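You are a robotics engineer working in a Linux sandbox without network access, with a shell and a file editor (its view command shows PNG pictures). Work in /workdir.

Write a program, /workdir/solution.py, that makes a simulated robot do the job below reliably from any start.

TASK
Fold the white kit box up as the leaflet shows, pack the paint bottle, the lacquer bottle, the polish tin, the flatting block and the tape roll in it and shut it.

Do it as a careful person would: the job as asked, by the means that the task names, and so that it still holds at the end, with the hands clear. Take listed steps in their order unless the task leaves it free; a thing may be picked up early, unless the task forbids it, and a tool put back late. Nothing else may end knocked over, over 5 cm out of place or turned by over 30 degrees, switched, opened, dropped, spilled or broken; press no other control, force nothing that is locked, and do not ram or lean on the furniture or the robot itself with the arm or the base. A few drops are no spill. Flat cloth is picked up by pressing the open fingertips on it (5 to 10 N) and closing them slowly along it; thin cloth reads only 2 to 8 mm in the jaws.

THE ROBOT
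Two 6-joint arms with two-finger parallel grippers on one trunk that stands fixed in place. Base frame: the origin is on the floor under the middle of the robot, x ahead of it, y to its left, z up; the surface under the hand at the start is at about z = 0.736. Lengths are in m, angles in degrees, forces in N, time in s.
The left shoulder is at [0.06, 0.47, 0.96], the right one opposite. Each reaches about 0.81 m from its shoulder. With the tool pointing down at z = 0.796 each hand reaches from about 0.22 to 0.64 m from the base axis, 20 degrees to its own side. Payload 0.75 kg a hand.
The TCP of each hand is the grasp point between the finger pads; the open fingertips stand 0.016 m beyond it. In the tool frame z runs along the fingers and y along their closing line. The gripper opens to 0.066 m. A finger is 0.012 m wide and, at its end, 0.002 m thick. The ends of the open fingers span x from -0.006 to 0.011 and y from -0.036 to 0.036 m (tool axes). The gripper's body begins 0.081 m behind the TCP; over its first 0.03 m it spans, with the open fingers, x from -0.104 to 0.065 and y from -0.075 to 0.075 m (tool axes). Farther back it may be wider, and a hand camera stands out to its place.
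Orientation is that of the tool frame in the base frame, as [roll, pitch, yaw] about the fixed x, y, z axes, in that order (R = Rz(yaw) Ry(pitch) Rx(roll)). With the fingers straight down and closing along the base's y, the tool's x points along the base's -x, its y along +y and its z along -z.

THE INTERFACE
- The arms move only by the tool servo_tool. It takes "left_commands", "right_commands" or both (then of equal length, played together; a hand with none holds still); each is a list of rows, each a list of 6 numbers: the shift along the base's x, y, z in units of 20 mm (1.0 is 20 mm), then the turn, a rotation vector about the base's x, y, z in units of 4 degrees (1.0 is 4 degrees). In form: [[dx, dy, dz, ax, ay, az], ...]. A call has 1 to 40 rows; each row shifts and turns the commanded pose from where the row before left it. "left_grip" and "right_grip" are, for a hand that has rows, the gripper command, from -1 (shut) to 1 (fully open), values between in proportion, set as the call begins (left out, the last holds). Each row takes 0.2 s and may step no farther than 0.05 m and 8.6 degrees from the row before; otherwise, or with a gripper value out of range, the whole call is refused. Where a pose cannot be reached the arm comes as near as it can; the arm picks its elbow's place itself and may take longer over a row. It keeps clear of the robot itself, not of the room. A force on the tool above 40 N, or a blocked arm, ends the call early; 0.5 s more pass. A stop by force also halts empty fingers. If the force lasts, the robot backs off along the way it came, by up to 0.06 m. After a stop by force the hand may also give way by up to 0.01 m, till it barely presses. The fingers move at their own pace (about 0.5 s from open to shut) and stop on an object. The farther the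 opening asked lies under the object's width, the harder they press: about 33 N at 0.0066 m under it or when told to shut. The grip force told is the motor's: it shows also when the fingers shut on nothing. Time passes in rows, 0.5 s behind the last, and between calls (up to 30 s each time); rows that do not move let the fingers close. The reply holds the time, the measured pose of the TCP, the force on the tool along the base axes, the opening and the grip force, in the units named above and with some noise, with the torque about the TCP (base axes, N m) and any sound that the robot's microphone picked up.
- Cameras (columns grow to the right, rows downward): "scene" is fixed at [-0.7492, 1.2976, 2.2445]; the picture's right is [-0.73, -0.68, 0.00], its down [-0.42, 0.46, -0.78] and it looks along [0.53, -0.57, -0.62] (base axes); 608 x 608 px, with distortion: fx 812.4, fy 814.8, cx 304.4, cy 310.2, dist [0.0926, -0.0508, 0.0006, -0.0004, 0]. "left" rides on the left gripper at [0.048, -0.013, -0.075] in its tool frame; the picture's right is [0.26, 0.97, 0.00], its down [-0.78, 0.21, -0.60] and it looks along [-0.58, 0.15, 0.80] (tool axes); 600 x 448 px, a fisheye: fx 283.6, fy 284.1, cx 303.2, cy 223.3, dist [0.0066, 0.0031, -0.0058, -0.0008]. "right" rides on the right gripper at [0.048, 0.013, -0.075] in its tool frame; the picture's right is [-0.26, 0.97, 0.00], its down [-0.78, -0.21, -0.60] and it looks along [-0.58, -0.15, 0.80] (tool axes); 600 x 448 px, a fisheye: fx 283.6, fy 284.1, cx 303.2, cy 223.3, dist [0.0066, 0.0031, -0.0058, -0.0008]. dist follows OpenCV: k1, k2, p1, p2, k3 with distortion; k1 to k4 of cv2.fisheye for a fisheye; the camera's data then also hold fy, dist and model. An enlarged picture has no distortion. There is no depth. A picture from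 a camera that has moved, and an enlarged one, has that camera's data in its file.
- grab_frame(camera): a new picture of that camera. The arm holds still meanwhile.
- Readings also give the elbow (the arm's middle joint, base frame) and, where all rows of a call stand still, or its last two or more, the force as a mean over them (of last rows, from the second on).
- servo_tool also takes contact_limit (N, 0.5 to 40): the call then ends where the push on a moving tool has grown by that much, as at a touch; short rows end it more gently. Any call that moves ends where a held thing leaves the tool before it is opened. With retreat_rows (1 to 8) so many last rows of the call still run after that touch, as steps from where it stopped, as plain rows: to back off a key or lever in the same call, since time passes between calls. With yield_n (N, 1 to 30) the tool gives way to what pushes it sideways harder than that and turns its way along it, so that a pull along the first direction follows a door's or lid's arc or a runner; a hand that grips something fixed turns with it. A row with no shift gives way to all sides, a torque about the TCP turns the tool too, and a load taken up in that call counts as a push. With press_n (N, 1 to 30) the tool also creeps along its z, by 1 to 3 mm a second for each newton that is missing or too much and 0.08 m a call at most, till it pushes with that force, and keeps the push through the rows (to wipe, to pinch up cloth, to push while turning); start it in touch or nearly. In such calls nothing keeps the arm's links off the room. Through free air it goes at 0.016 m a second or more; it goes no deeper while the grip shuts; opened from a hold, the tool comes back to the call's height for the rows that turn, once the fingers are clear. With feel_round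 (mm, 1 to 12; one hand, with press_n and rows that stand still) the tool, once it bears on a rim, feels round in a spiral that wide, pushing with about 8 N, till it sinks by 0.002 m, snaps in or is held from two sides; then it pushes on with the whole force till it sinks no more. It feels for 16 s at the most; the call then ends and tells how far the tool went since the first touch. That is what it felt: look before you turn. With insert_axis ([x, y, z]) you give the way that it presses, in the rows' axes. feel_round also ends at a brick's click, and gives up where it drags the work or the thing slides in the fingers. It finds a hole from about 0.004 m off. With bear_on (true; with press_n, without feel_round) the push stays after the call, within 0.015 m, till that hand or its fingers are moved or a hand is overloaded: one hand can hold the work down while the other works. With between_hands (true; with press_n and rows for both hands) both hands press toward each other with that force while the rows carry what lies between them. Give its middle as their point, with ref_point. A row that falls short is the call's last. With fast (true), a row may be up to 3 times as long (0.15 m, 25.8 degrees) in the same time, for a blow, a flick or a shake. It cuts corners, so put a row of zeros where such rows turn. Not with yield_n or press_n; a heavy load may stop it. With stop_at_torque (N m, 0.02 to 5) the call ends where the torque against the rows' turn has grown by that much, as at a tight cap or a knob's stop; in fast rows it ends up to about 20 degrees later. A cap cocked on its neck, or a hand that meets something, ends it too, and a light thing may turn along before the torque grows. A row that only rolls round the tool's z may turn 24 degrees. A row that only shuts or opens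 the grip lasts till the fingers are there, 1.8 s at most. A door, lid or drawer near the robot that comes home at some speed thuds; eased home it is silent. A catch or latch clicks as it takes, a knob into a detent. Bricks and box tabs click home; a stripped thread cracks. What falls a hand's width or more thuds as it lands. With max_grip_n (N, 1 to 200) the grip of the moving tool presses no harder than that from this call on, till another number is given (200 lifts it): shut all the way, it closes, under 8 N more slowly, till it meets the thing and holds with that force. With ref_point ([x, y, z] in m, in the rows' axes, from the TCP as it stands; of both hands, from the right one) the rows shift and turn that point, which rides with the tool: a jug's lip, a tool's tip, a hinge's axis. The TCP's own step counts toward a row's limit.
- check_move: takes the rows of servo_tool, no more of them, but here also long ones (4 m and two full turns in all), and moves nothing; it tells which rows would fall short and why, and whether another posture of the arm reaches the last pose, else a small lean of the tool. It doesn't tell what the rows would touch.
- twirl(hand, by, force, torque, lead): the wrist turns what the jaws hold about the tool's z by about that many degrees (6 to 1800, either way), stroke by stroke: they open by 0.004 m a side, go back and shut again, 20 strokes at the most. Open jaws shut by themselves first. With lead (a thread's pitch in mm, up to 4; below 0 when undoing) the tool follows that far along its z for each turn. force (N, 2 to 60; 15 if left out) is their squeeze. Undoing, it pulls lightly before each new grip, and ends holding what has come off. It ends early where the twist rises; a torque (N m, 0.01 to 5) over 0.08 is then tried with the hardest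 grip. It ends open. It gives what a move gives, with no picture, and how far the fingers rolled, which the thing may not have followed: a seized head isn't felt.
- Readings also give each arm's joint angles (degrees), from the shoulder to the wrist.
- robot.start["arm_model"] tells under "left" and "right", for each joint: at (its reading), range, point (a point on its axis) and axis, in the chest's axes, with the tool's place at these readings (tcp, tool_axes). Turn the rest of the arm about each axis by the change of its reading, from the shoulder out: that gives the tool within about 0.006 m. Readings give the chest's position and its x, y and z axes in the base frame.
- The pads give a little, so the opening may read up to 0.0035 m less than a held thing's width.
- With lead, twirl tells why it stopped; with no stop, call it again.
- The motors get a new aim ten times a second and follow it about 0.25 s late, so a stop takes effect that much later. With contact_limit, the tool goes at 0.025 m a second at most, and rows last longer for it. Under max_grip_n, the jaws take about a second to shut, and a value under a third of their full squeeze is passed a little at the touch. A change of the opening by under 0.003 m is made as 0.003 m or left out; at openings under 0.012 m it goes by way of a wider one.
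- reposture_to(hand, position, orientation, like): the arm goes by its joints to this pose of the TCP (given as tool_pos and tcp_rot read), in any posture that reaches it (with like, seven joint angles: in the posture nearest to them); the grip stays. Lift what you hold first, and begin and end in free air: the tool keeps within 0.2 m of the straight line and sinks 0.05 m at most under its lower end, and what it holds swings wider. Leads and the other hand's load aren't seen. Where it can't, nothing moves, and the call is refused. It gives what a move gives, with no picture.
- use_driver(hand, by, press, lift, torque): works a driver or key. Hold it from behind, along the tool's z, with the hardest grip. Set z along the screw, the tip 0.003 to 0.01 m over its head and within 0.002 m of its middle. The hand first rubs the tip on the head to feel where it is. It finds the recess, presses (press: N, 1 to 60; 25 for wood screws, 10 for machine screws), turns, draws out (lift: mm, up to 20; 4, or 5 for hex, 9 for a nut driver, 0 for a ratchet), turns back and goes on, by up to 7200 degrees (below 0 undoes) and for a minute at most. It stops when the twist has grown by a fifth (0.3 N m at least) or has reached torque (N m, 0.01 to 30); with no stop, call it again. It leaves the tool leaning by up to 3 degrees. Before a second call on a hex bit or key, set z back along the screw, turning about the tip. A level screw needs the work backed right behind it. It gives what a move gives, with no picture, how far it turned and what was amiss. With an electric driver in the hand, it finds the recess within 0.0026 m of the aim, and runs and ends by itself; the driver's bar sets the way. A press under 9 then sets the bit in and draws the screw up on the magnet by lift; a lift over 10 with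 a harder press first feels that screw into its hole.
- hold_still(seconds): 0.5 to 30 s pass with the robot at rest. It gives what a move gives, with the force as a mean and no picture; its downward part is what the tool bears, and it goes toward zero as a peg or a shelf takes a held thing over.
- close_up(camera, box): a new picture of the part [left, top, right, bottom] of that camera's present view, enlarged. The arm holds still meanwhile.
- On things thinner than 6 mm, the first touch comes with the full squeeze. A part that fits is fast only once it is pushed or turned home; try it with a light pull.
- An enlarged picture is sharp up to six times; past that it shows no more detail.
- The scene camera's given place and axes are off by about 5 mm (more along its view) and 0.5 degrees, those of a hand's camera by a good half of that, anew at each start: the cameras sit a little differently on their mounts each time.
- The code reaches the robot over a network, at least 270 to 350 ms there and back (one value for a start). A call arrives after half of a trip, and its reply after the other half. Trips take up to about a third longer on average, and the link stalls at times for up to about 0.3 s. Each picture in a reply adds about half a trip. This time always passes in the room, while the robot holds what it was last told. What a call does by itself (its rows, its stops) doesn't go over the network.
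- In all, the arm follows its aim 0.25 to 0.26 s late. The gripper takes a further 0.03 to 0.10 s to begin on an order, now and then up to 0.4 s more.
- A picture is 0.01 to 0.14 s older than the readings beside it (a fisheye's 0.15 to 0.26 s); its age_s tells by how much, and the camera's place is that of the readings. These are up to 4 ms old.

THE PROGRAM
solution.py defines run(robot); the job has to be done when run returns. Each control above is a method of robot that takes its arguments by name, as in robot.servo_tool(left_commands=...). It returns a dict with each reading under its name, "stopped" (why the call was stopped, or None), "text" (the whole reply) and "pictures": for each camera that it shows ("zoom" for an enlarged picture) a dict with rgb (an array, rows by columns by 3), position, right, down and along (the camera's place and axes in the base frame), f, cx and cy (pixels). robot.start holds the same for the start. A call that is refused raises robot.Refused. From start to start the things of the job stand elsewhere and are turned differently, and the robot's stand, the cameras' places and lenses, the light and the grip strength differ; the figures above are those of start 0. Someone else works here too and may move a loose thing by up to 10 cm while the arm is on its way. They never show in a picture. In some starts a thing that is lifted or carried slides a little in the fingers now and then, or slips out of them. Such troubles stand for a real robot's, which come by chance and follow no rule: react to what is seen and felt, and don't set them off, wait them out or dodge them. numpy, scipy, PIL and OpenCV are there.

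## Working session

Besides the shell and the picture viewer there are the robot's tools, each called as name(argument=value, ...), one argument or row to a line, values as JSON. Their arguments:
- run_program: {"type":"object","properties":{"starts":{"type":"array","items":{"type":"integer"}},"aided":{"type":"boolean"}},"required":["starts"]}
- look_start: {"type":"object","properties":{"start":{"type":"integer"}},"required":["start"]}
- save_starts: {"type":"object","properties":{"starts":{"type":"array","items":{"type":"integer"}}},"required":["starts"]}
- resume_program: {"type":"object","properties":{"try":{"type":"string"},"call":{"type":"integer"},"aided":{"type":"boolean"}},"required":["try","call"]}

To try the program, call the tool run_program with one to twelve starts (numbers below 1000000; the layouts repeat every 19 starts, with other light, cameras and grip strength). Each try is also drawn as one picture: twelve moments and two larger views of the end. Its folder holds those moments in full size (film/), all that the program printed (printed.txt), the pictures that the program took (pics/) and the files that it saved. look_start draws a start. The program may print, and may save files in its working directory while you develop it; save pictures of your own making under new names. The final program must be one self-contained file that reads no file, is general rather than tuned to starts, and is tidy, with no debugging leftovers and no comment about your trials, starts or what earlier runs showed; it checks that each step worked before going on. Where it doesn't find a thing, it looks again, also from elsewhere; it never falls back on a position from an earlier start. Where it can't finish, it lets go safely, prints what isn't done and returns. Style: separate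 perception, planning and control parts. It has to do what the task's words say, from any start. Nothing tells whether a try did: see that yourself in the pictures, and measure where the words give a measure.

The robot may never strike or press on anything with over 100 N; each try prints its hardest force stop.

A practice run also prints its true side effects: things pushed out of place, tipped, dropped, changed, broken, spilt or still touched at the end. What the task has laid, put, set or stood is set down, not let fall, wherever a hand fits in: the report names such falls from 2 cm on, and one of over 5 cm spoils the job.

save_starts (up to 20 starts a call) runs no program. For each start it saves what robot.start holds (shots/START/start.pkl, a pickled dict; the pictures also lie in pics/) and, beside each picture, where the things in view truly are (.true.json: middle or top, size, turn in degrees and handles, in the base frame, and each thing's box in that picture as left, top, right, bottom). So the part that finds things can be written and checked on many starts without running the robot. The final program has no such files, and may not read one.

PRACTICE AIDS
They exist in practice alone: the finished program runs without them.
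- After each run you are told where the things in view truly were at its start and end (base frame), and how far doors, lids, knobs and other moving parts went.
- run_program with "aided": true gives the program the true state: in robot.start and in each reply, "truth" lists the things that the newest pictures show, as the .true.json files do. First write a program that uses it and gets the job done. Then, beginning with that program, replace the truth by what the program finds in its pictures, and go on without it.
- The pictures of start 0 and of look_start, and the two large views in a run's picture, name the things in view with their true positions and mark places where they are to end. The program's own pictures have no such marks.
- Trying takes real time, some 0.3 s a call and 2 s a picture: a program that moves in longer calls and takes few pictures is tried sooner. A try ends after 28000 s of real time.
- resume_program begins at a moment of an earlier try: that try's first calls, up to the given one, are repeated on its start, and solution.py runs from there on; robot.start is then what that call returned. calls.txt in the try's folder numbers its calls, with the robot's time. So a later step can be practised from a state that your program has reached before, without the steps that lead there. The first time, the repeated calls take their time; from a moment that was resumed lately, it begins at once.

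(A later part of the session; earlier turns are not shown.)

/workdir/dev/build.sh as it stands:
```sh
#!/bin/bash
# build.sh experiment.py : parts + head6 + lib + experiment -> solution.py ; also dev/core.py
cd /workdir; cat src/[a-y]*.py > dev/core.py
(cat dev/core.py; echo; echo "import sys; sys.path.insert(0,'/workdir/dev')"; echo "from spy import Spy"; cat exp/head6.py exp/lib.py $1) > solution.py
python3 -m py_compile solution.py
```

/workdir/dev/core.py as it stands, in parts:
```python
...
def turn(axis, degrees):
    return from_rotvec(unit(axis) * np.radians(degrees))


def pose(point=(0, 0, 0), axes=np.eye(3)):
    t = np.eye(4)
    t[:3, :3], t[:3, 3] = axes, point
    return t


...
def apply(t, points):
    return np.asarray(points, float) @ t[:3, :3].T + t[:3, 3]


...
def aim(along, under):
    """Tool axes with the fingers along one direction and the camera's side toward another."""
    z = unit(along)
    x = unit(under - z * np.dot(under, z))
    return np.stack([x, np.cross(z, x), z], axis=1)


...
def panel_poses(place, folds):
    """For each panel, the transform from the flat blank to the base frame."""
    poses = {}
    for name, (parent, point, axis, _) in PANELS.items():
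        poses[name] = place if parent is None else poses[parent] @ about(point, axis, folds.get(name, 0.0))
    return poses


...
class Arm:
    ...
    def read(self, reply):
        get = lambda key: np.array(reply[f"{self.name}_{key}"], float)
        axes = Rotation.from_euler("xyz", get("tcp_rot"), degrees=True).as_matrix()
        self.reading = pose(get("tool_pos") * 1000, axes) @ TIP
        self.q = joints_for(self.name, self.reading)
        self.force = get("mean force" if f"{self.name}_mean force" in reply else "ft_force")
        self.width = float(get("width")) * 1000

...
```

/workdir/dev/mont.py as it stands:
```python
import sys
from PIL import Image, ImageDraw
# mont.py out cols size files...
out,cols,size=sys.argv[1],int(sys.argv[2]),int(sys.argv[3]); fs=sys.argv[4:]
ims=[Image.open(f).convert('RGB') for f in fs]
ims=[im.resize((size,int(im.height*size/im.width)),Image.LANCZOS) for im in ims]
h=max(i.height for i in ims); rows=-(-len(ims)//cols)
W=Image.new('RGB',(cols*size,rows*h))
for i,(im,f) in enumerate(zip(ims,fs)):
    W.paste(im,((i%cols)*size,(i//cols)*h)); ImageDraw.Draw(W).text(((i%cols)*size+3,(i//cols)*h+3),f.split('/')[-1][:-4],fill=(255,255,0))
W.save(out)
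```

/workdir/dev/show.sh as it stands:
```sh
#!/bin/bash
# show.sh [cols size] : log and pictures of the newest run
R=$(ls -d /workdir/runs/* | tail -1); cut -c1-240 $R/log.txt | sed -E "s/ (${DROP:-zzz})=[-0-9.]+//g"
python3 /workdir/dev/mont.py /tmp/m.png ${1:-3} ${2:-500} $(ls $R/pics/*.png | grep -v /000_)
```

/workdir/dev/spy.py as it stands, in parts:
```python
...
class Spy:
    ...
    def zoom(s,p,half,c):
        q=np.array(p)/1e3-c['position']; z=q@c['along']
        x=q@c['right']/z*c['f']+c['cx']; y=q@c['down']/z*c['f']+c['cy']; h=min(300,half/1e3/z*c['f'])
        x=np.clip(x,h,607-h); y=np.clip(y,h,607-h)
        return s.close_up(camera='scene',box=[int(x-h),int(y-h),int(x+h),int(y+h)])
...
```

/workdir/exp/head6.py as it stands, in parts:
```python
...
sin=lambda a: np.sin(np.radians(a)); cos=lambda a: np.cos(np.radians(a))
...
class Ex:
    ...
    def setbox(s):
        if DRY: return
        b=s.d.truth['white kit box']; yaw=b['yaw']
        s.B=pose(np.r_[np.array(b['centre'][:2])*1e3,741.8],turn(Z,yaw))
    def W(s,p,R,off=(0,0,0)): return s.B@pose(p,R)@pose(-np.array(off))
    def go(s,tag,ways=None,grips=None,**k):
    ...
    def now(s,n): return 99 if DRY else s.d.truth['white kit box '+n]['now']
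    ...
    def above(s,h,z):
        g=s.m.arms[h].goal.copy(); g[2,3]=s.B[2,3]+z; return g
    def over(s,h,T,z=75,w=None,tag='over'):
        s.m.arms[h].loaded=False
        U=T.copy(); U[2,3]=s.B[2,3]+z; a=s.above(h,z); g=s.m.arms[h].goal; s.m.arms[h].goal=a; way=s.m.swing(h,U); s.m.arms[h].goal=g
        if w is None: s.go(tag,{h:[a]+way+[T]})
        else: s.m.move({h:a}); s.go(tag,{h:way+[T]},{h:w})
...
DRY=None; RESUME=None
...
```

```bash
cd /workdir && cat > exp/e20.py <<'E'
RESUME=(45,202)
def main(e):
    A=e.m.arms; W=e.W; e.setbox()
    e.folds.update({'side+':90,'side-':90})
    def on(name,b,l,p,f=100): return apply(panel_poses(np.eye(4),{'back':b,'lid':l,'flap':f})[name],p)
    G=lambda b,l,f,T=0: (W(on('flap',b,l,[0,322,0],f),turn(X,b+l+f-90)@aim([0.05,0,-1],-X)),np.array([0,cos(b+l),sin(b+l)])*T)
    e.go('lift',{L:[G(*a) for a in ((8,3,90),(25,8,75,4),(50,12,60,6))]},speed=80); e.d.hold_still(seconds=10)
    e.go('lower',{L:[G(35,0,80),G(18,0,104)]},speed=80)
    e.go('open',None,{L:24},rest=4); e.go('back',{L:A[L].goal@pose(-Z*45)}); e.zoom([0,100,50],200)
    b=14 if DRY else e.now('back wall'); e.folds.update(back=b)
    RL=lambda lean: aim([0.05,-lean,-1],-X)
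    T=lambda b,l,lean,r=150,w=5,d=3: W(on('lid',b,l,[0,137.4+r,-d]),RL(lean),(0,-w/2,0))
    RR=aim([0.1,1.2,-1],-Y)
    S=lambda v,z: W([0,v,z],RR,(-5,0,0))
    e.go('away',{L:W([0,340,125],RL(0.6))},{L:5})
    e.go('up',{R:pose([0,-40,90])@A[R].goal}); e.over(R,S(-125,50),90,60); e.setbox()
    e.go('stop',{R:[S(-100,38),S(-90,38)]},speed=50); A[R].loaded=True
    e.go('behind',{L:[W([0,340,20],RL(1.1)),W([0,280,10],RL(1.1))]})
    for v,z in ((220,30),(160,45),(125,45)): e.go('in',{L:W([0,v,z],RL(1.3))},speed=60)
    e.zoom([0,100,50],200)
    e.folds.update(back=80,lid=35); e.go('open',{L:T(80,35,1.2,35,50)},{L:50},speed=60); e.setbox()
    for b,l,lean in ((90,45,1.2),(90,70,0.8),(90,80,0.7),(90,88,0.6)): e.folds.update(back=b,lid=l-20); e.go('p%d'%(b+l),{L:T(b,l,lean,37,50)},speed=60)
    e.zoom([0,0,30],150)
    for b,l,lean in ((90,94,0.6),(90,100,0.5),(90,108,0.5)): e.go('p%d'%(b+l),{L:T(b,l,lean,39,50)},speed=40)
    e.zoom([0,0,30],150); e.d.hold_still(seconds=12)
    e.go('up',{L:pose(Y*60)@e.above(L,150)},speed=40); e.zoom([0,0,30],150)
E
dev/build.sh exp/e20.py && python3 dev/dry.py
```

```text
!! behind {'l cam/flap': 9}
!! in {'l rail/flap': 0}
!! in {'l rail/flap': 0, 'l rail/lid': 3, 'l mount/wing+': 4}
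!! in {'l rail/lid': 5, 'l mount/wing+': 9}
```

```bash
cd /workdir && python3 - <<'E'
s=open('exp/e20.py').read()
s=s.replace("for v,z in ((220,30),(160,45),(125,45)): e.go('in',{L:W([0,v,z],RL(1.3))},speed=60)","for v,z in ((235,50),(180,85),(130,90),(115,75)): e.go('in',{L:W([0,v,z],RL(1.6))},speed=60)")
open('exp/e20.py','w').write(s)
E
dev/build.sh exp/e20.py
```

```text
(no output)
```

resume_program(
  try="045_start6",
  call=202,
  aided=true,
)

```text
start 6: the program ran to its end; ended at 596 s after 30 calls; force stops 0; side effects: kit box front is still touched; picture: runs/050_start6/film.png
truly, at the start (base frame, m): white kit box middle [0.39, -0.05, 0.742], turned 0.0 degrees; paint bottle middle [0.35, -0.336, 0.751], turned -85.0 degrees; white kit box inside top [0.39, -0.049, 0.743], turned 0.0 degrees; lacquer bottle middle [0.384, -0.455, 0.751], turned -91.0 degrees; polish tin middle [0.49, -0.34, 0.75], turned 131.0 degrees; flatting block middle [0.283, 0.336, 0.75], turned -37.0 degrees; tape roll middle [0.444, 0.369, 0.749], turned 100.0 degrees; white kit box back wall middle [0.39, 0.062, 0.742], turned to -0.0 degrees (shut 90.0, open 0.0); white kit box left back ear middle [0.268, 0.062, 0.742], turned to 0.0 degrees (shut 90.0, open 0.0); white kit box lid middle [0.39, 0.169, 0.742], turned to 0.0 degrees (shut 90.0, open 0.0); white kit box left lid wing middle [0.279, 0.172, 0.742], turned to 0.0 degrees (shut 90.0, open 0.0); white kit box left side middle [0.268, -0.05, 0.742], turned to 0.0 degrees (shut 90.0, open 0.0); white kit box right back ear middle [0.512, 0.061, 0.742], turned to 0.0 degrees (shut 90.0, open 0.0); white kit box right lid wing middle [0.502, 0.172, 0.742], turned to 0.0 degrees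 (shut 90.0, open 0.0); white kit box left front ear middle [0.268, -0.163, 0.742], turned to -0.0 degrees (shut 90.0, open 0.0); white kit box right side middle [0.512, -0.05, 0.742], turned to 0.0 degrees (shut 90.0, open 0.0)
truly, at the end (base frame, m): white kit box middle [0.399, -0.039, 0.742], turned 0.0 degrees; paint bottle middle [0.35, -0.336, 0.751], turned -85.0 degrees; white kit box inside top [0.399, -0.037, 0.743], turned 0.0 degrees; lacquer bottle middle [0.384, -0.455, 0.751], turned -91.0 degrees; polish tin middle [0.49, -0.34, 0.75], turned 131.0 degrees; flatting block middle [0.283, 0.336, 0.75], turned -37.0 degrees; tape roll middle [0.444, 0.369, 0.749], turned 100.0 degrees; white kit box wall top middle [0.398, -0.122, 0.794], turned to 78.9 degrees (shut 90.0, open 0.0); white kit box front wall middle [0.398, -0.126, 0.768], turned to 89.6 degrees (shut 90.0, open 0.0); white kit box inner wall middle [0.398, -0.119, 0.769], turned to 100.1 degrees (shut 90.0, open 0.0); white kit box lid middle [0.399, 0.051, 0.86], turned to 56.7 degrees (shut 90.0, open 0.0); white kit box lid flap middle [0.399, 0.005, 0.926], turned to 99.1 degrees (shut 90.0, open 0.0); white kit box right lid wing middle [0.488, 0.031, 0.856], turned to 97.8 degrees (shut 90.0, open 0.0); white kit box left lid wing middle [0.31, 0.031, 0.856], turned to 100.3 degrees (shut 90.0, open 0.0); white kit box left side middle [0.302, -0.039, 0.768], turned to 89.5 degrees (shut 90.0, open 0.0); white kit box right side middle [0.495, -0.039, 0.768], turned to 89.5 degrees (shut 90.0, open 0.0)
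truly, parts that move: white kit box back wall turns from 90 (shut) to 0 (open) degrees: -0 at the start, -0 to 90.6 on the way, 53 at the end; white kit box left back ear turns from 90 (shut) to 0 (open) degrees: 0 at the start, 0 to 90.8 on the way, 90 at the end; white kit box lid turns from 90 (shut) to 0 (open) degrees: 0 at the start, -1.3 to 92.1 on the way, 56.7 at the end; white kit box left lid wing turns from 90 (shut) to 0 (open) degrees: 0 at the start, 0 to 100.4 on the way, 100.3 at the end; white kit box left side turns from 90 (shut) to 0 (open) degrees: 0 at the start, 0 to 89.5 on the way, 89.5 at the end; white kit box right back ear turns from 90 (shut) to 0 (open) degrees: 0 at the start, 0 to 90.9 on the way, 90 at the end; white kit box right lid wing turns from 90 (shut) to 0 (open) degrees: 0 at the start, 0 to 97.9 on the way, 97.8 at the end; white kit box left front ear turns from 90 (shut) to 0 (open) degrees: -0 at the start, -0 to -0 on the way, -0 at the end
```

```bash
cd /workdir && DROP='fw|iw|ls|rs|wt|lfe|rfe' dev/show.sh 3 420
```

```text
203 lift l [ 2 185 201] e[ 2 1 -1] F[-13 17 -10] w2 | bw=52.2 lbe=87.3 lid=8.9 lf=59.7 rbe=88.2 box [402, -31, 742] 0 0
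205 lower l [ 1 277 87] e[ 1 -2 2] F[ 4 -3 3] w2 | bw=19.4 lbe=87.3 lid=-0.6 lf=102.6 rbe=88.2 box [402, -31, 742] 0 0
206 open l [ 1 278 85] e[ 1 -1 1] F[ 2 -1 4] w24 | bw=19.3 lbe=87.3 lid=-0.7 lf=99.8 rbe=88.2 box [402, -31, 742] 0 0
207 back l [ -2 255 126] e[1 0 3] F[ 0 0 -6] w24 | bw=19.3 lbe=87.3 lid=-0.7 lf=99.8 rbe=88.2 box [402, -31, 742] 0 0
209 away l [ 1 341 125] e[1 1 0] F[ 0 -1 3] w6 | bw=19.3 lbe=87.3 lf=99.8 rbe=88.2 box [401, -31, 742] 0 0
210 up r [ 1 -19 94] e[1 2 1] F[10 12 -6] w0 | bw=19.4 lbe=87.3 lf=99.8 rbe=88.1 box [397, -38, 742] 0 0
212 over r [ 2 -129 46] e[ 1 -1 0] F[-6 -2 5] w60 | bw=19.7 llw=100.4 lid=-1.3 lf=99.8 rlw=97.9 box [397, -38, 742] 0 0
213 stop r [ -1 -93 34] e[-1 0 0] F[-8 -7 5] w60 | bw=19.3 llw=100.4 lid=-1.3 lf=99.8 rlw=97.9 box [397, -38, 742] 0 0
214 behind l [ 0 279 11] e[ 0 -1 1] F[-8 3 6] w6 | bw=19.3 llw=100.4 lid=-1.3 lf=99.8 rlw=97.9 box [397, -38, 742] 0 0
215 in l [ 0 235 52] e[0 0 2] F[-1 1 -8] w6 | bw=29.3 llw=100.4 lid=1.3 lf=99.8 rlw=97.9 box [397, -38, 742] 0 0
216 in l [ 0 181 85] e[0 1 0] F[ 0 3 -8] w6 | bw=39.5 llw=100.4 lid=4.1 lf=99.8 rlw=97.9 box [397, -36, 747] 0 4
217 in l [ 1 131 90] e[1 1 0] F[-8 8 4] w5 | bw=63.0 llw=100.4 lid=6.6 lf=99.8 rbe=88.1 rlw=97.9 box [398, -38, 742] 0 0
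218 in l [ 1 116 75] e[1 1 0] F[-8 8 5] w6 | bw=68.7 lbe=87.9 llw=100.4 lid=6.4 rbe=88.1 rlw=97.8 box [397, -38, 742] 0 0
220 open l [ 2 101 63] e[ 2 2 -1] F[-9 10 4] w50 | bw=87.4 lbe=89.4 llw=100.3 lid=4.9 rbe=89.4 rlw=97.8 box [398, -35, 750] 1 6
221 p135 l [ 5 82 60] e[5 3 0] F[-5 10 5] w49 | bw=90.6 lbe=90.8 llw=100.3 lid=24.2 rbe=90.9 rlw=97.8 box [401, -42, 742] -1 0
222 p160 l [ 5 73 54] e[5 0 3] F[-8 11 7] w50 | bw=90.5 lbe=90.8 lid=52.8 lf=99.6 rbe=90.9 rlw=97.8 box [401, -42, 742] -1 0
223 p170 l [ 5 71 50] e[5 0 4] F[-8 9 6] w50 | bw=90.5 lbe=90.8 lid=63.6 lf=99.6 rbe=90.9 rlw=97.8 box [401, -42, 742] -1 0
224 p178 l [ 5 70 48] e[ 5 -2 6] F[-8 8 5] w50 | bw=90.5 lbe=90.7 lid=72.7 lf=99.6 rbe=90.8 rlw=97.8 box [402, -41, 742] 0 0
226 p184 l [ 5 68 43] e[5 0 5] F[-8 10 7] w50 | bw=90.5 lbe=90.2 llw=100.3 lid=80.9 lf=99.5 rbe=90.4 rlw=97.8 box [402, -40, 742] 0 0
227 p190 l [ 5 69 41] e[ 5 -1 5] F[-9 9 6] w50 | bw=90.5 lbe=90.0 llw=100.3 lid=87.3 lf=99.4 rbe=90.1 rlw=97.8 box [402, -40, 742] 0 0
228 p198 l [ 5 69 39] e[ 5 -2 8] F[ 1 1 10] w50 | bw=90.5 lbe=90.0 llw=100.3 lid=91.6 lf=99.3 rbe=90.0 rlw=97.8 box [402, -40, 742] 0 0
231 up l [ 3 129 151] e[ 2 -1 1] F[10 -9 -3] w50 | bw=53.0 llw=100.3 lid=56.7 lf=99.1 rlw=97.8 box [399, -39, 742] 0 0
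```

View /tmp/m.png

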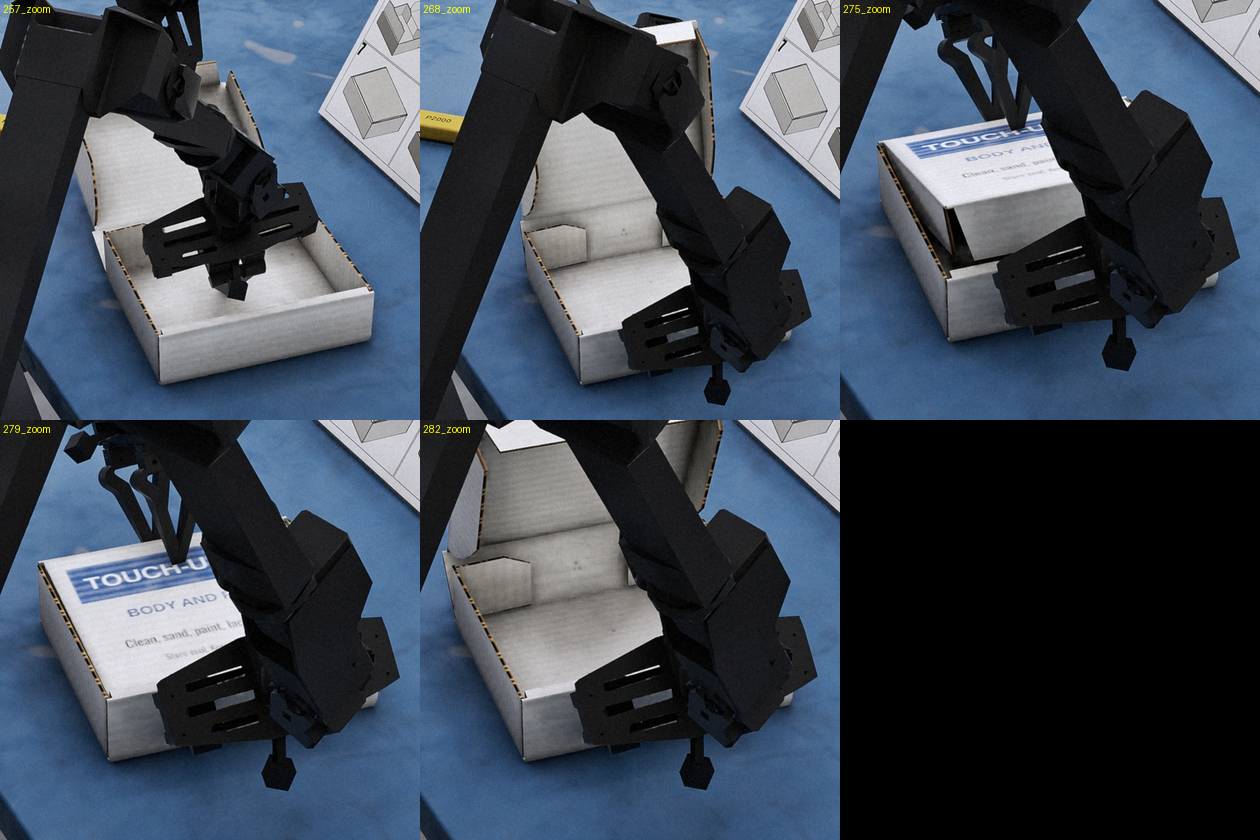

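```bash
cd /workdir && cat > exp/e21.py <<'E'
RESUME=(49,228)
def main(e):
    A=e.m.arms; W=e.W; e.setbox()
    e.folds.update({'side+':90,'side-':90})
    def on(name,b,l,p,f=100): return apply(panel_poses(np.eye(4),{'back':b,'lid':l,'flap':f})[name],p)
    RR=aim([0.1,1.2,-1],-Y)
    S=lambda v,z: W([0,v,z],RR,(-5,0,0))
    K=lambda l,f,d=24: W(on('flap',90.5,l,[0,300.4+d,-1.5],f),RR,(-5,0,0))
    e.go('out',{R:[S(-135,40),S(-135,125)]},{R:30}); e.zoom([0,0,30],150); e.setbox()
    for l,f in ((60,30),(62,70),(66,95),(70,108),(75,108),(79,105)): e.go('k%d'%l,{R:K(l,f)},speed=50)
    e.zoom([0,0,30],150)
    e.go('out',{R:[S(-100,65),S(-100,125)]}); e.zoom([0,0,30],150)
    e.go('top',{R:[S(-50,120),S(-50,62),(S(-50,58),-Z*5)]},speed=50)
    e.go('off',{L:pose([0,30,100])@A[L].goal},speed=40); e.d.hold_still(seconds=8); e.zoom([0,0,30],150)
    e.go('off',{R:S(-120,160)},speed=40); e.d.hold_still(seconds=20); e.go('off',{R:S(-220,160)}); e.zoom([0,0,30],150)
E
dev/build.sh exp/e21.py && python3 dev/dry.py
```

```text
(no output)
```

resume_program(
  try="049_start6",
  call=228,
  aided=true,
)

```text
start 6: the program ran to its end; ended at 644 s after 19 calls; force stops 0; side effects: kit box lid is still touched; picture: runs/051_start6/film.png
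truly, at the start (base frame, m): white kit box middle [0.39, -0.05, 0.742], turned 0.0 degrees; paint bottle middle [0.35, -0.336, 0.751], turned -85.0 degrees; white kit box inside top [0.39, -0.049, 0.743], turned 0.0 degrees; lacquer bottle middle [0.384, -0.455, 0.751], turned -91.0 degrees; polish tin middle [0.49, -0.34, 0.75], turned 131.0 degrees; flatting block middle [0.283, 0.336, 0.75], turned -37.0 degrees; tape roll middle [0.444, 0.369, 0.749], turned 100.0 degrees; white kit box back wall middle [0.39, 0.062, 0.742], turned to -0.0 degrees (shut 90.0, open 0.0); white kit box left back ear middle [0.268, 0.062, 0.742], turned to 0.0 degrees (shut 90.0, open 0.0); white kit box lid middle [0.39, 0.169, 0.742], turned to 0.0 degrees (shut 90.0, open 0.0); white kit box left lid wing middle [0.279, 0.172, 0.742], turned to 0.0 degrees (shut 90.0, open 0.0); white kit box left side middle [0.268, -0.05, 0.742], turned to 0.0 degrees (shut 90.0, open 0.0); white kit box right back ear middle [0.512, 0.061, 0.742], turned to 0.0 degrees (shut 90.0, open 0.0); white kit box right lid wing middle [0.502, 0.172, 0.742], turned to 0.0 degrees (shut 90.0, open 0.0); white kit box left front ear middle [0.268, -0.163, 0.742], turned to -0.0 degrees (shut 90.0, open 0.0); white kit box right side middle [0.512, -0.05, 0.742], turned to 0.0 degrees (shut 90.0, open 0.0)
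truly, at the end (base frame, m): white kit box middle [0.4, -0.023, 0.742], turned -1.0 degrees; paint bottle middle [0.35, -0.336, 0.751], turned -85.0 degrees; white kit box inside top [0.4, -0.021, 0.743], turned -1.0 degrees; lacquer bottle middle [0.384, -0.455, 0.751], turned -91.0 degrees; polish tin middle [0.49, -0.34, 0.75], turned 131.0 degrees; flatting block middle [0.283, 0.336, 0.75], turned -37.0 degrees; tape roll middle [0.444, 0.369, 0.749], turned 100.0 degrees; white kit box lid middle [0.401, 0.068, 0.86], turned to 56.0 degrees (shut 90.0, open 0.0); white kit box lid flap middle [0.401, 0.032, 0.956], turned to 6.0 degrees (shut 90.0, open 0.0); white kit box right lid wing middle [0.491, 0.047, 0.857], turned to 96.6 degrees (shut 90.0, open 0.0); white kit box left lid wing middle [0.312, 0.049, 0.857], turned to 99.1 degrees (shut 90.0, open 0.0); white kit box back wall middle [0.401, 0.079, 0.762], turned to 53.1 degrees (shut 90.0, open 0.0); white kit box right back ear middle [0.469, 0.06, 0.768], turned to 88.2 degrees (shut 90.0, open 0.0); white kit box left back ear middle [0.333, 0.062, 0.768], turned to 87.6 degrees (shut 90.0, open 0.0); white kit box wall top middle [0.399, -0.106, 0.794], turned to 79.6 degrees (shut 90.0, open 0.0); white kit box right side middle [0.497, -0.024, 0.768], turned to 89.2 degrees (shut 90.0, open 0.0)
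truly, parts that move: white kit box back wall turns from 90 (shut) to 0 (open) degrees: -0 at the start, -0 to 90.5 on the way, 53.1 at the end; white kit box left back ear turns from 90 (shut) to 0 (open) degrees: 0 at the start, 0 to 90.1 on the way, 87.6 at the end; white kit box lid turns from 90 (shut) to 0 (open) degrees: 0 at the start, -0.5 to 92.2 on the way, 56 at the end; white kit box left lid wing turns from 90 (shut) to 0 (open) degrees: 0 at the start, 0 to 100.4 on the way, 99.1 at the end; white kit box left side turns from 90 (shut) to 0 (open) degrees: 0 at the start, 0 to 88.8 on the way, 88.8 at the end; white kit box right back ear turns from 90 (shut) to 0 (open) degrees: 0 at the start, 0 to 90.1 on the way, 88.2 at the end; white kit box right lid wing turns from 90 (shut) to 0 (open) degrees: 0 at the start, 0 to 97.9 on the way, 96.6 at the end; white kit box left front ear turns from 90 (shut) to 0 (open) degrees: -0 at the start, -0 to 90 on the way, 89.6 at the end
```

```bash
cd /workdir && DROP='fw|iw|ls|rs|wt|lfe|rfe' dev/show.sh 3 420
```

```text
229 out r [ 2 -138 124] e[2 0 3] F[ 0 1 -8] w30 | bw=90.5 lbe=90.1 llw=100.3 lid=60.2 lf=45.9 rbe=90.1 rlw=97.8 box [403, -32, 742] 0 0
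231 k60 r [ 1 -83 129] e[1 0 0] F[-11 -6 2] w30 | bw=90.5 lbe=90.0 lid=60.3 lf=48.2 rbe=90.0 rlw=97.8 box [403, -33, 742] 0 0
232 k62 r [ 0 -81 109] e[0 0 2] F[ 3 -1 6] w30 | bw=90.5 lbe=90.0 lid=64.9 lf=61.4 rbe=90.0 box [402, -29, 742] 0 0
233 k66 r [ 0 -77 91] e[-1 -1 1] F[-8 -8 4] w30 | bw=90.1 lbe=89.7 lid=70.4 lf=70.6 rbe=89.7 box [401, -25, 742] -1 0
234 k70 r [ 2 -75 78] e[ 1 -2 1] F[-8 -8 6] w30 | bw=89.5 lbe=89.6 lid=75.5 lf=82.8 rbe=89.6 box [402, -25, 742] -1 0
235 k75 r [ 1 -76 63] e[ 0 -1 0] F[2 0 5] w30 | bw=88.0 lbe=89.4 lid=70.3 lf=90.3 rbe=89.4 box [402, -26, 742] -1 0
236 k79 r [ 1 -75 59] e[0 2 7] F[ 0 -2 11] w30 | bw=88.1 lbe=89.5 lid=70.1 lf=87.4 rbe=89.5 box [402, -26, 742] -1 0
238 out r [ 1 -104 122] e[ 0 -1 1] F[-1 1 -8] w30 | bw=88.5 lbe=89.5 lid=69.6 lf=47.2 rbe=89.5 rlw=97.8 box [402, -26, 742] -1 0
240 top r [ 5 -59 60] e[ 5 -6 6] F[ -3 -15 22] w30 | bw=87.4 lbe=89.5 lid=92.2 lf=-25.7 rbe=89.5 box [406, -20, 742] -1 0
241 off l [ -1 104 151] e[ 0 -1 0] F[-1 -2 -7] w50 | bw=87.2 llw=99.1 lid=92.2 lf=-25.9 rlw=96.6 box [405, -17, 742] 0 0
244 off r [ 0 -120 159] e[0 3 3] F[10 6 -6] w30 | bw=53.1 llw=99.1 lid=56.0 lf=6.0 rbe=88.2 rlw=96.6 box [400, -23, 742] -1 0
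246 off r [ 1 -221 160] e[1 2 4] F[12 3 -6] w30 | bw=53.1 lbe=87.6 llw=99.1 lid=56.0 lf=6.0 rbe=88.2 rlw=96.6 box [400, -23, 742] -1 0
```

View /tmp/m.png

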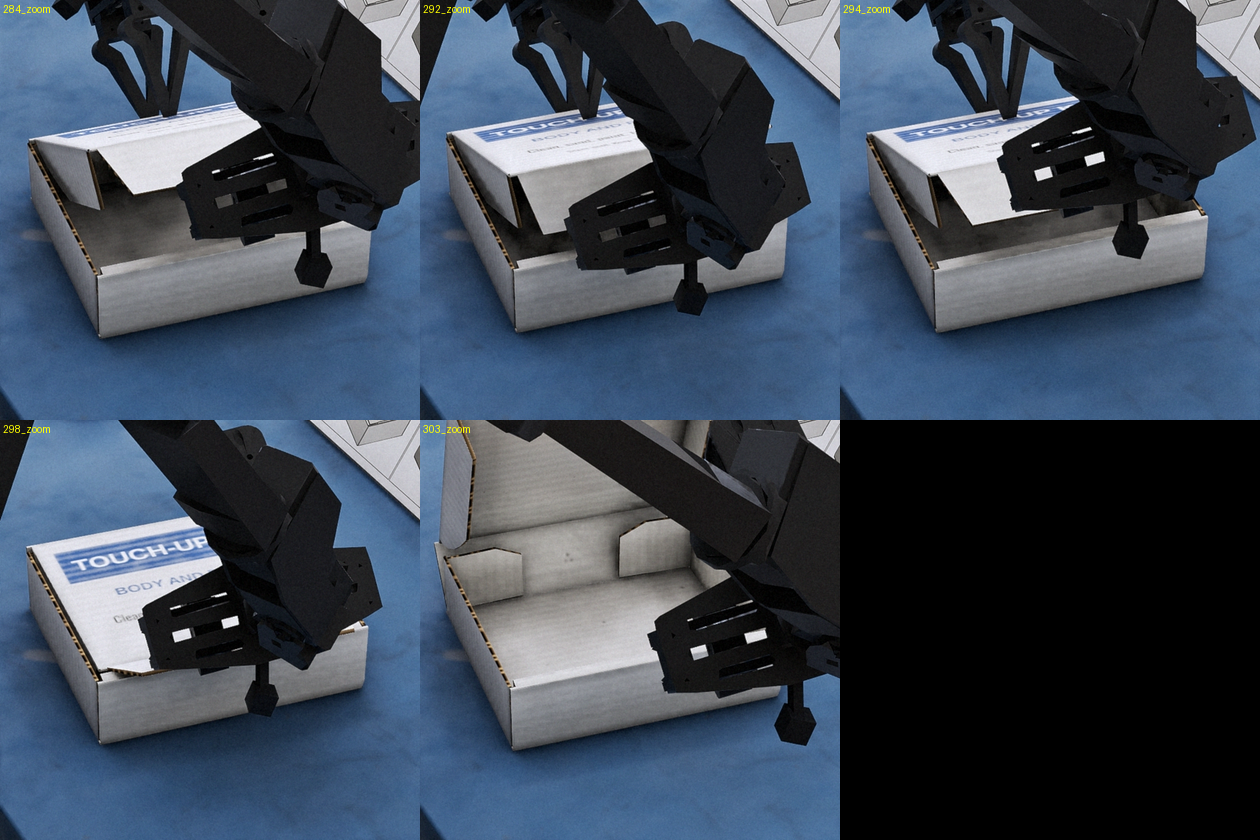

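```bash
cd /workdir && python3 - <<'E'
s=open('exp/e21.py').read()
s=s.replace("for l,f in ((60,30),(62,70),(66,95),(70,108),(75,108),(79,105)): e.go('k%d'%l,{R:K(l,f)},speed=50)",
"""for l,f in ((63,30),(63,70),(64,95),(65,110),(68,112),(72,112),(76,110)): e.go('k%d'%l,{R:K(l,f),L:A[L].goal},speed=50); e.setbox()
    e.go('B',{L:pose([0,0,-9])@A[L].goal},speed=30); e.go('k',{R:K(79,108)})""")
open('exp/e21.py','w').write(s)
E
dev/build.sh exp/e21.py
```

```text
(no output)
```

resume_program(
  try="049_start6",
  call=228,
  aided=true,
)

```text
start 6: the program ran to its end; ended at 648 s after 22 calls; force stops 0; side effects: kit box lid is still touched; picture: runs/052_start6/film.png
truly, at the start (base frame, m): white kit box middle [0.39, -0.05, 0.742], turned 0.0 degrees; paint bottle middle [0.35, -0.336, 0.751], turned -85.0 degrees; white kit box inside top [0.39, -0.049, 0.743], turned 0.0 degrees; lacquer bottle middle [0.384, -0.455, 0.751], turned -91.0 degrees; polish tin middle [0.49, -0.34, 0.75], turned 131.0 degrees; flatting block middle [0.283, 0.336, 0.75], turned -37.0 degrees; tape roll middle [0.444, 0.369, 0.749], turned 100.0 degrees; white kit box back wall middle [0.39, 0.062, 0.742], turned to -0.0 degrees (shut 90.0, open 0.0); white kit box left back ear middle [0.268, 0.062, 0.742], turned to 0.0 degrees (shut 90.0, open 0.0); white kit box lid middle [0.39, 0.169, 0.742], turned to 0.0 degrees (shut 90.0, open 0.0); white kit box left lid wing middle [0.279, 0.172, 0.742], turned to 0.0 degrees (shut 90.0, open 0.0); white kit box left side middle [0.268, -0.05, 0.742], turned to 0.0 degrees (shut 90.0, open 0.0); white kit box right back ear middle [0.512, 0.061, 0.742], turned to 0.0 degrees (shut 90.0, open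 0.0); white kit box right lid wing middle [0.502, 0.172, 0.742], turned to 0.0 degrees (shut 90.0, open 0.0); white kit box left front ear middle [0.268, -0.163, 0.742], turned to -0.0 degrees (shut 90.0, open 0.0); white kit box right side middle [0.512, -0.05, 0.742], turned to 0.0 degrees (shut 90.0, open 0.0)
truly, at the end (base frame, m): white kit box middle [0.404, -0.007, 0.742], turned 2.0 degrees; paint bottle middle [0.35, -0.336, 0.751], turned -85.0 degrees; white kit box inside top [0.404, -0.006, 0.743], turned 2.0 degrees; lacquer bottle middle [0.384, -0.455, 0.751], turned -91.0 degrees; polish tin middle [0.49, -0.34, 0.75], turned 131.0 degrees; flatting block middle [0.283, 0.336, 0.75], turned -37.0 degrees; white kit box lid middle [0.401, 0.071, 0.859], turned to 57.3 degrees (shut 90.0, open 0.0); white kit box lid flap middle [0.402, 0.049, 0.948], turned to -67.4 degrees (shut 90.0, open 0.0); white kit box right lid wing middle [0.491, 0.055, 0.853], turned to 96.7 degrees (shut 90.0, open 0.0); white kit box left lid wing middle [0.313, 0.048, 0.853], turned to 98.9 degrees (shut 90.0, open 0.0); white kit box back wall middle [0.4, 0.093, 0.764], turned to 58.4 degrees (shut 90.0, open 0.0); white kit box right back ear middle [0.469, 0.079, 0.768], turned to 88.4 degrees (shut 90.0, open 0.0); white kit box left back ear middle [0.333, 0.074, 0.768], turned to 87.6 degrees (shut 90.0, open 0.0); white kit box right side middle [0.501, -0.003, 0.768], turned to 89.7 degrees (shut 90.0, open 0.0); white kit box left side middle [0.308, -0.011, 0.768], turned to 89.7 degrees (shut 90.0, open 0.0); white kit box wall top middle [0.407, -0.091, 0.794], turned to 79.3 degrees (shut 90.0, open 0.0)
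truly, parts that move: white kit box back wall turns from 90 (shut) to 0 (open) degrees: -0 at the start, -0 to 90.5 on the way, 58.4 at the end; white kit box left back ear turns from 90 (shut) to 0 (open) degrees: 0 at the start, 0 to 90.1 on the way, 87.6 at the end; white kit box lid turns from 90 (shut) to 0 (open) degrees: 0 at the start, 0 to 95.2 on the way, 57.3 at the end; white kit box left lid wing turns from 90 (shut) to 0 (open) degrees: 0 at the start, 0 to 100.3 on the way, 98.9 at the end; white kit box left side turns from 90 (shut) to 0 (open) degrees: 0 at the start, 0 to 89.7 on the way, 89.7 at the end; white kit box right back ear turns from 90 (shut) to 0 (open) degrees: 0 at the start, 0 to 88.4 on the way, 88.4 at the end; white kit box right lid wing turns from 90 (shut) to 0 (open) degrees: 0 at the start, 0 to 97.8 on the way, 96.7 at the end; white kit box left front ear turns from 90 (shut) to 0 (open) degrees: -0 at the start, -0 to 89.6 on the way, 89.6 at the end
```

```bash
cd /workdir && DROP='fw|iw|ls|rs|wt|lfe|rfe|lbe|rbe' dev/show.sh 5 300
```

```text
229 out r [ 2 -138 124] e[2 0 3] F[ 0 1 -8] w30 | bw=90.5 llw=100.3 lid=60.2 lf=45.9 rlw=97.8 box [403, -32, 742] 0 0
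231 k63 l [ 2 76 52] e[3 1 1] F[ 0 3 -1] w50 r [ 1 -88 121] e[ 1 -1 2] F[-8 -7 4] w30 | bw=90.5 llw=100.3 lid=59.0 lf=61.2 rlw=97.8 box [403, -33, 742] 0 0
232 k63 l [ 1 75 52] e[2 0 1] F[-1 4 -2] w50 r [ 0 -82 106] e[ 0 -1 2] F[-8 -8 5] w30 | bw=90.5 llw=100.3 lid=61.8 lf=74.1 rlw=97.8 box [402, -32, 742] 0 0
233 k64 l [ 2 74 52] e[2 0 1] F[-2 3 -1] w50 r [ 1 -75 97] e[ 0 -1 2] F[-8 -9 4] w30 | bw=90.2 llw=100.3 lid=63.4 lf=92.2 rlw=97.8 box [402, -30, 742] -1 0
234 k65 l [ 0 73 52] e[2 0 1] F[-2 5 0] w50 r [ 0 -70 91] e[ 0 -2 0] F[-8 -8 6] w30 | bw=90.0 llw=100.3 lid=63.3 lf=108.4 rlw=97.8 box [402, -30, 742] -1 0
235 k68 l [ 0 73 52] e[2 0 1] F[-2 4 -1] w50 r [ 0 -70 83] e[-1 0 0] F[3 1 6] w30 | bw=90.0 llw=100.3 lid=63.3 lf=110.0 rlw=97.8 box [402, -30, 742] -1 0
236 k72 l [ 0 72 52] e[2 0 1] F[-2 2 -1] w50 r [ 0 -73 72] e[-1 -1 0] F[1 0 4] w30 | bw=90.3 llw=100.3 lid=62.8 lf=101.1 rlw=97.8 box [402, -30, 742] -1 0
237 k76 l [ 0 72 52] e[1 0 1] F[-2 4 -2] w50 r [ 0 -74 62] e[0 0 1] F[2 2 5] w30 | bw=90.2 llw=100.3 lid=66.3 lf=93.5 rlw=97.8 box [402, -26, 742] 0 0
238 B l [ 3 66 51] e[ 3 -2 9] F[-9 10 13] w50 | bw=90.5 llw=100.3 lid=66.7 lf=93.1 rlw=97.8 box [403, -27, 742] -1 0
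239 k r [ 1 -75 58] e[0 1 5] F[-11 -8 10] w29 | bw=90.5 llw=100.3 lid=67.0 lf=99.9 rlw=97.8 box [404, -27, 742] -1 0
241 out r [ 3 -108 122] e[ 2 -5 1] F[-3 -5 -8] w30 | bw=88.3 llw=100.2 lid=64.3 lf=15.9 rlw=97.7 box [404, -34, 742] 0 0
243 top r [ 5 -61 55] e[ 4 -8 1] F[ 0 -14 15] w30 | bw=87.7 llw=98.9 lid=95.2 lf=-140.0 rlw=96.6 box [413, -19, 742] 1 0
244 off l [ 0 98 141] e[ 0 0 -1] F[ 1 -2 -8] w50 | bw=87.7 llw=98.9 lid=95.1 lf=-133.7 rlw=96.7 box [408, -12, 742] 3 0
247 off r [ 1 -121 159] e[0 2 3] F[11 6 -5] w30 | bw=58.4 llw=98.9 lid=57.3 lf=-67.4 rlw=96.7 box [404, -7, 742] 2 0
249 off r [ 2 -222 160] e[2 1 4] F[11 4 -5] w30 | bw=58.4 llw=98.9 lid=57.3 lf=-67.4 rlw=96.7 box [404, -7, 742] 2 0
```

View /tmp/m.png

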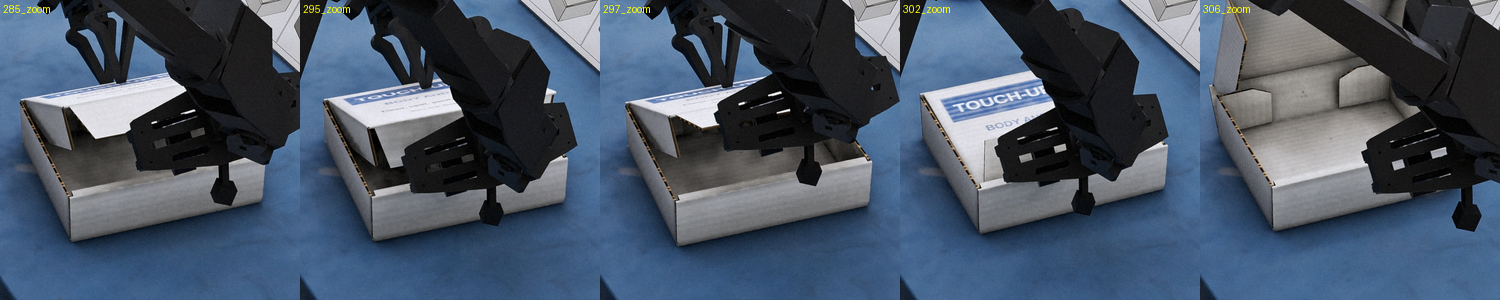

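```bash
cd /workdir && cat > exp/e21.py <<'E'
RESUME=(49,228)
def main(e):
    A=e.m.arms; W=e.W; e.setbox()
    e.folds.update({'side+':90,'side-':90,'lid':60})
    def on(name,b,l,p,f=100): return apply(panel_poses(np.eye(4),{'back':b,'lid':l,'flap':f})[name],p)
    S=lambda v,z: W([0,v,z],aim([0.1,1.2,-1],-Y),(-5,0,0))
    K=lambda l,t,n=0,a=144: W(on('lid',90.3,l,[0,137.4+a,-1.5-n]),turn(X,t+l-90)@aim([0.05,0,-1],-X),(0,14,0))
    e.go('out',{R:[S(-135,40),S(-145,125),K(66,20,35)]},{R:28}); e.setbox()
    for l,t in ((66,20),(66,45),(66,66),(72,66),(78,66)): e.go('k%d'%l,{R:K(l,t),L:A[L].goal},speed=50); e.setbox()
    e.zoom([0,0,30],150)
    for l,t in ((79,40),(85,20),(92,15)): e.go('k%d'%l,{R:K(l,t)},speed=50)
    e.go('top',{R:(K(92,15),-Z*5)},speed=50); e.zoom([0,0,30],150)
    e.go('off',{L:pose([0,30,100])@A[L].goal},speed=40); e.d.hold_still(seconds=8); e.zoom([0,0,30],150)
    e.go('off',{R:K(92,15,100)},speed=40); e.d.hold_still(seconds=20); e.go('off',{R:S(-220,160)}); e.zoom([0,0,30],150)
E
dev/build.sh exp/e21.py && python3 dev/dry.py
```

```text
!! k92 {'r cam/flap': 4}
!! top {'r cam/flap': 4}
```

resume_program(
  try="049_start6",
  call=228,
  aided=true,
)

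```text
start 6: the program ran to its end; ended at 647 s after 19 calls; force stops 0; side effects: none; picture: runs/053_start6/film.png
truly, at the start (base frame, m): white kit box middle [0.39, -0.05, 0.742], turned 0.0 degrees; paint bottle middle [0.35, -0.336, 0.751], turned -85.0 degrees; white kit box inside top [0.39, -0.049, 0.743], turned 0.0 degrees; lacquer bottle middle [0.384, -0.455, 0.751], turned -91.0 degrees; polish tin middle [0.49, -0.34, 0.75], turned 131.0 degrees; flatting block middle [0.283, 0.336, 0.75], turned -37.0 degrees; tape roll middle [0.444, 0.369, 0.749], turned 100.0 degrees; white kit box back wall middle [0.39, 0.062, 0.742], turned to -0.0 degrees (shut 90.0, open 0.0); white kit box left back ear middle [0.268, 0.062, 0.742], turned to 0.0 degrees (shut 90.0, open 0.0); white kit box lid middle [0.39, 0.169, 0.742], turned to 0.0 degrees (shut 90.0, open 0.0); white kit box left lid wing middle [0.279, 0.172, 0.742], turned to 0.0 degrees (shut 90.0, open 0.0); white kit box left side middle [0.268, -0.05, 0.742], turned to 0.0 degrees (shut 90.0, open 0.0); white kit box right back ear middle [0.512, 0.061, 0.742], turned to 0.0 degrees (shut 90.0, open 0.0); white kit box right lid wing middle [0.502, 0.172, 0.742], turned to 0.0 degrees (shut 90.0, open 0.0); white kit box left front ear middle [0.268, -0.163, 0.742], turned to -0.0 degrees (shut 90.0, open 0.0); white kit box right side middle [0.512, -0.05, 0.742], turned to 0.0 degrees (shut 90.0, open 0.0)
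truly, at the end (base frame, m): white kit box middle [0.406, -0.035, 0.742], turned 3.0 degrees; paint bottle middle [0.35, -0.336, 0.751], turned -85.0 degrees; white kit box inside top [0.406, -0.034, 0.743], turned 3.0 degrees; lacquer bottle middle [0.384, -0.455, 0.751], turned -91.0 degrees; polish tin middle [0.49, -0.34, 0.75], turned 131.0 degrees; flatting block middle [0.283, 0.336, 0.75], turned -37.0 degrees; white kit box lid middle [0.401, 0.062, 0.86], turned to 55.9 degrees (shut 90.0, open 0.0); white kit box lid flap middle [0.403, 0.034, 0.958], turned to -0.0 degrees (shut 90.0, open 0.0); white kit box right lid wing middle [0.492, 0.046, 0.857], turned to 96.2 degrees (shut 90.0, open 0.0); white kit box left lid wing middle [0.313, 0.038, 0.857], turned to 98.5 degrees (shut 90.0, open 0.0); white kit box back wall middle [0.401, 0.068, 0.762], turned to 50.0 degrees (shut 90.0, open 0.0); white kit box right back ear middle [0.47, 0.052, 0.768], turned to 88.3 degrees (shut 90.0, open 0.0); white kit box left back ear middle [0.334, 0.046, 0.768], turned to 87.7 degrees (shut 90.0, open 0.0); white kit box wall top middle [0.41, -0.119, 0.794], turned to 79.2 degrees (shut 90.0, open 0.0); white kit box front wall middle [0.41, -0.122, 0.768], turned to 89.5 degrees (shut 90.0, open 0.0); white kit box inner wall middle [0.41, -0.115, 0.769], turned to 99.8 degrees (shut 90.0, open 0.0)
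truly, parts that move: white kit box back wall turns from 90 (shut) to 0 (open) degrees: -0 at the start, -0 to 90.5 on the way, 50 at the end; white kit box left back ear turns from 90 (shut) to 0 (open) degrees: 0 at the start, 0 to 90.1 on the way, 87.7 at the end; white kit box lid turns from 90 (shut) to 0 (open) degrees: 0 at the start, 0 to 93.4 on the way, 55.9 at the end; white kit box left lid wing turns from 90 (shut) to 0 (open) degrees: 0 at the start, 0 to 100.3 on the way, 98.5 at the end; white kit box left side turns from 90 (shut) to 0 (open) degrees: 0 at the start, 0 to 89.4 on the way, 89.4 at the end; white kit box right back ear turns from 90 (shut) to 0 (open) degrees: 0 at the start, 0 to 88.3 on the way, 88.3 at the end; white kit box right lid wing turns from 90 (shut) to 0 (open) degrees: 0 at the start, 0 to 97.8 on the way, 96.2 at the end; white kit box left front ear turns from 90 (shut) to 0 (open) degrees: -0 at the start, -0 to 89.6 on the way, 89.6 at the end
```

```bash
cd /workdir && DROP='fw|iw|ls|rs|wt|lfe|rfe|lbe|rbe' dev/show.sh 4 350
```

```text
229 out r [ 1 -44 144] e[1 1 0] F[-13 -16 -3] w28 | bw=90.5 llw=100.3 lid=60.2 lf=45.9 rlw=97.8 box [403, -33, 742] 0 0
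230 k66 l [ 0 75 51] e[1 0 1] F[ 0 2 -3] w50 r [ 0 -58 113] e[0 1 1] F[13 15 0] w28 | bw=90.5 llw=100.3 lid=66.9 lf=45.9 rlw=97.8 box [402, -33, 742] 0 0
231 k66 l [ 1 75 51] e[1 0 1] F[-2 3 -2] w50 r [ 0 -58 106] e[0 1 1] F[12 10 -2] w28 | bw=90.4 llw=100.3 lid=71.1 lf=45.9 rlw=97.8 box [402, -27, 742] 0 0
232 k66 l [ 3 72 51] e[3 3 0] F[ 0 5 -1] w50 r [ 4 -60 100] e[ 4 -5 -1] F[ 3 -6 8] w28 | bw=86.2 llw=100.2 lid=79.2 lf=62.1 rlw=97.7 box [405, -24, 742] 0 0
233 k72 l [ 2 70 51] e[5 4 0] F[2 5 0] w50 r [ 5 -66 84] e[ 5 -6 -1] F[ 1 -8 7] w28 | bw=86.8 llw=99.7 lid=84.5 lf=61.4 rlw=97.2 box [407, -22, 742] 1 0
234 k78 l [ 2 69 50] e[6 5 0] F[ 0 7 -1] w50 r [ 6 -69 72] e[ 6 -6 2] F[-1 -7 10] w28 | bw=87.3 llw=99.4 lid=89.9 lf=24.0 rlw=96.9 box [410, -21, 742] 2 0
236 k79 r [ 1 -67 73] e[1 0 1] F[-11 -8 3] w28 | bw=87.4 llw=99.4 lid=88.3 lf=28.8 rlw=96.9 box [408, -26, 742] 3 0
237 k85 r [ 1 -68 64] e[1 3 4] F[-12 -10 4] w28 | bw=88.0 llw=99.4 lid=89.3 lf=23.9 rlw=96.9 box [408, -26, 742] 3 0
238 k92 r [ 3 -65 56] e[ 3 6 13] F[ 2 3 16] w27 | bw=87.6 llw=99.3 lid=93.2 lf=-49.0 rlw=96.8 box [408, -26, 742] 3 0
239 top r [ 3 -65 55] e[ 3 6 13] F[ 0 1 19] w27 | bw=87.5 llw=99.3 lid=93.4 lf=-48.9 rlw=96.8 box [408, -26, 742] 3 0
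241 off l [ -4 92 151] e[ 0 -1 0] F[ 1 -2 -7] w50 | bw=87.0 llw=98.9 lid=93.4 lf=-49.0 rlw=96.5 box [408, -26, 742] 3 0
244 off r [ 0 -73 143] e[0 2 0] F[ 0 0 -8] w28 | bw=84.6 llw=98.5 lid=69.4 lf=-6.6 rlw=96.2 box [406, -33, 742] 3 0
246 off r [ 0 -224 156] e[0 0 0] F[-11 -1 2] w28 | bw=50.0 llw=98.5 lid=55.9 rlw=96.2 box [406, -35, 742] 3 0
```

View /tmp/m.png

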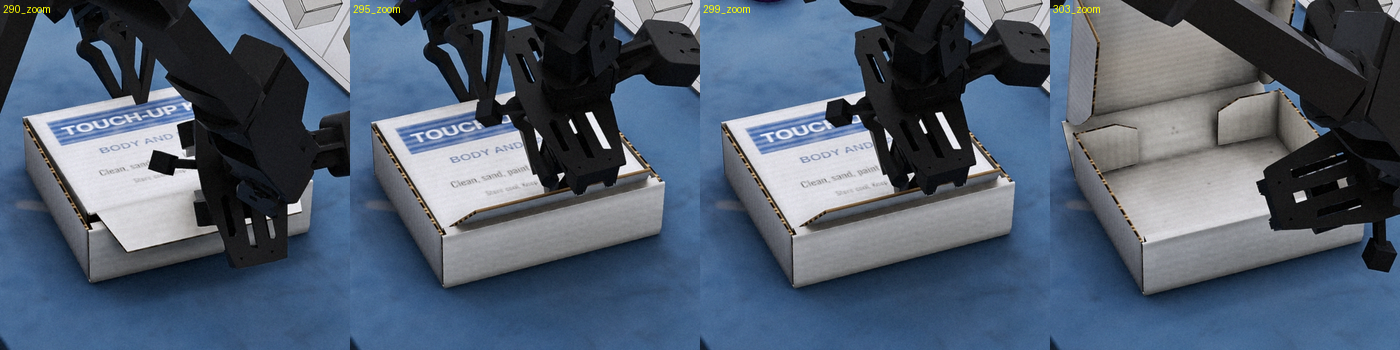

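```bash
cd /workdir && python3 - <<'E'
s=open('exp/e21.py').read()
s=s.replace("(0,14,0)","(0,16,0)").replace("K(66,20,35)]},{R:28}","K(61,66,10,195)]},{R:32}")
s=s.replace("for l,t in ((66,20),(66,45),(66,66),(72,66),(78,66)): e.go('k%d'%l,{R:K(l,t),L:A[L].goal},speed=50); e.setbox()",
"for l,t,n,a in ((61,66,6,165),(61,66,3,140),(68,66,0,140),(73,66,0,140),(78,62,0,140)): e.go('k%d'%l,{R:K(l,t,n,a),L:A[L].goal},speed=50); e.setbox()")
s=s.replace("((79,40),","((81,40),")
open('exp/e21.py','w').write(s)
E
dev/build.sh exp/e21.py && python3 dev/dry.py
```

```text
!! k92 {'r cam/flap': 4}
!! top {'r cam/flap': 4}
```

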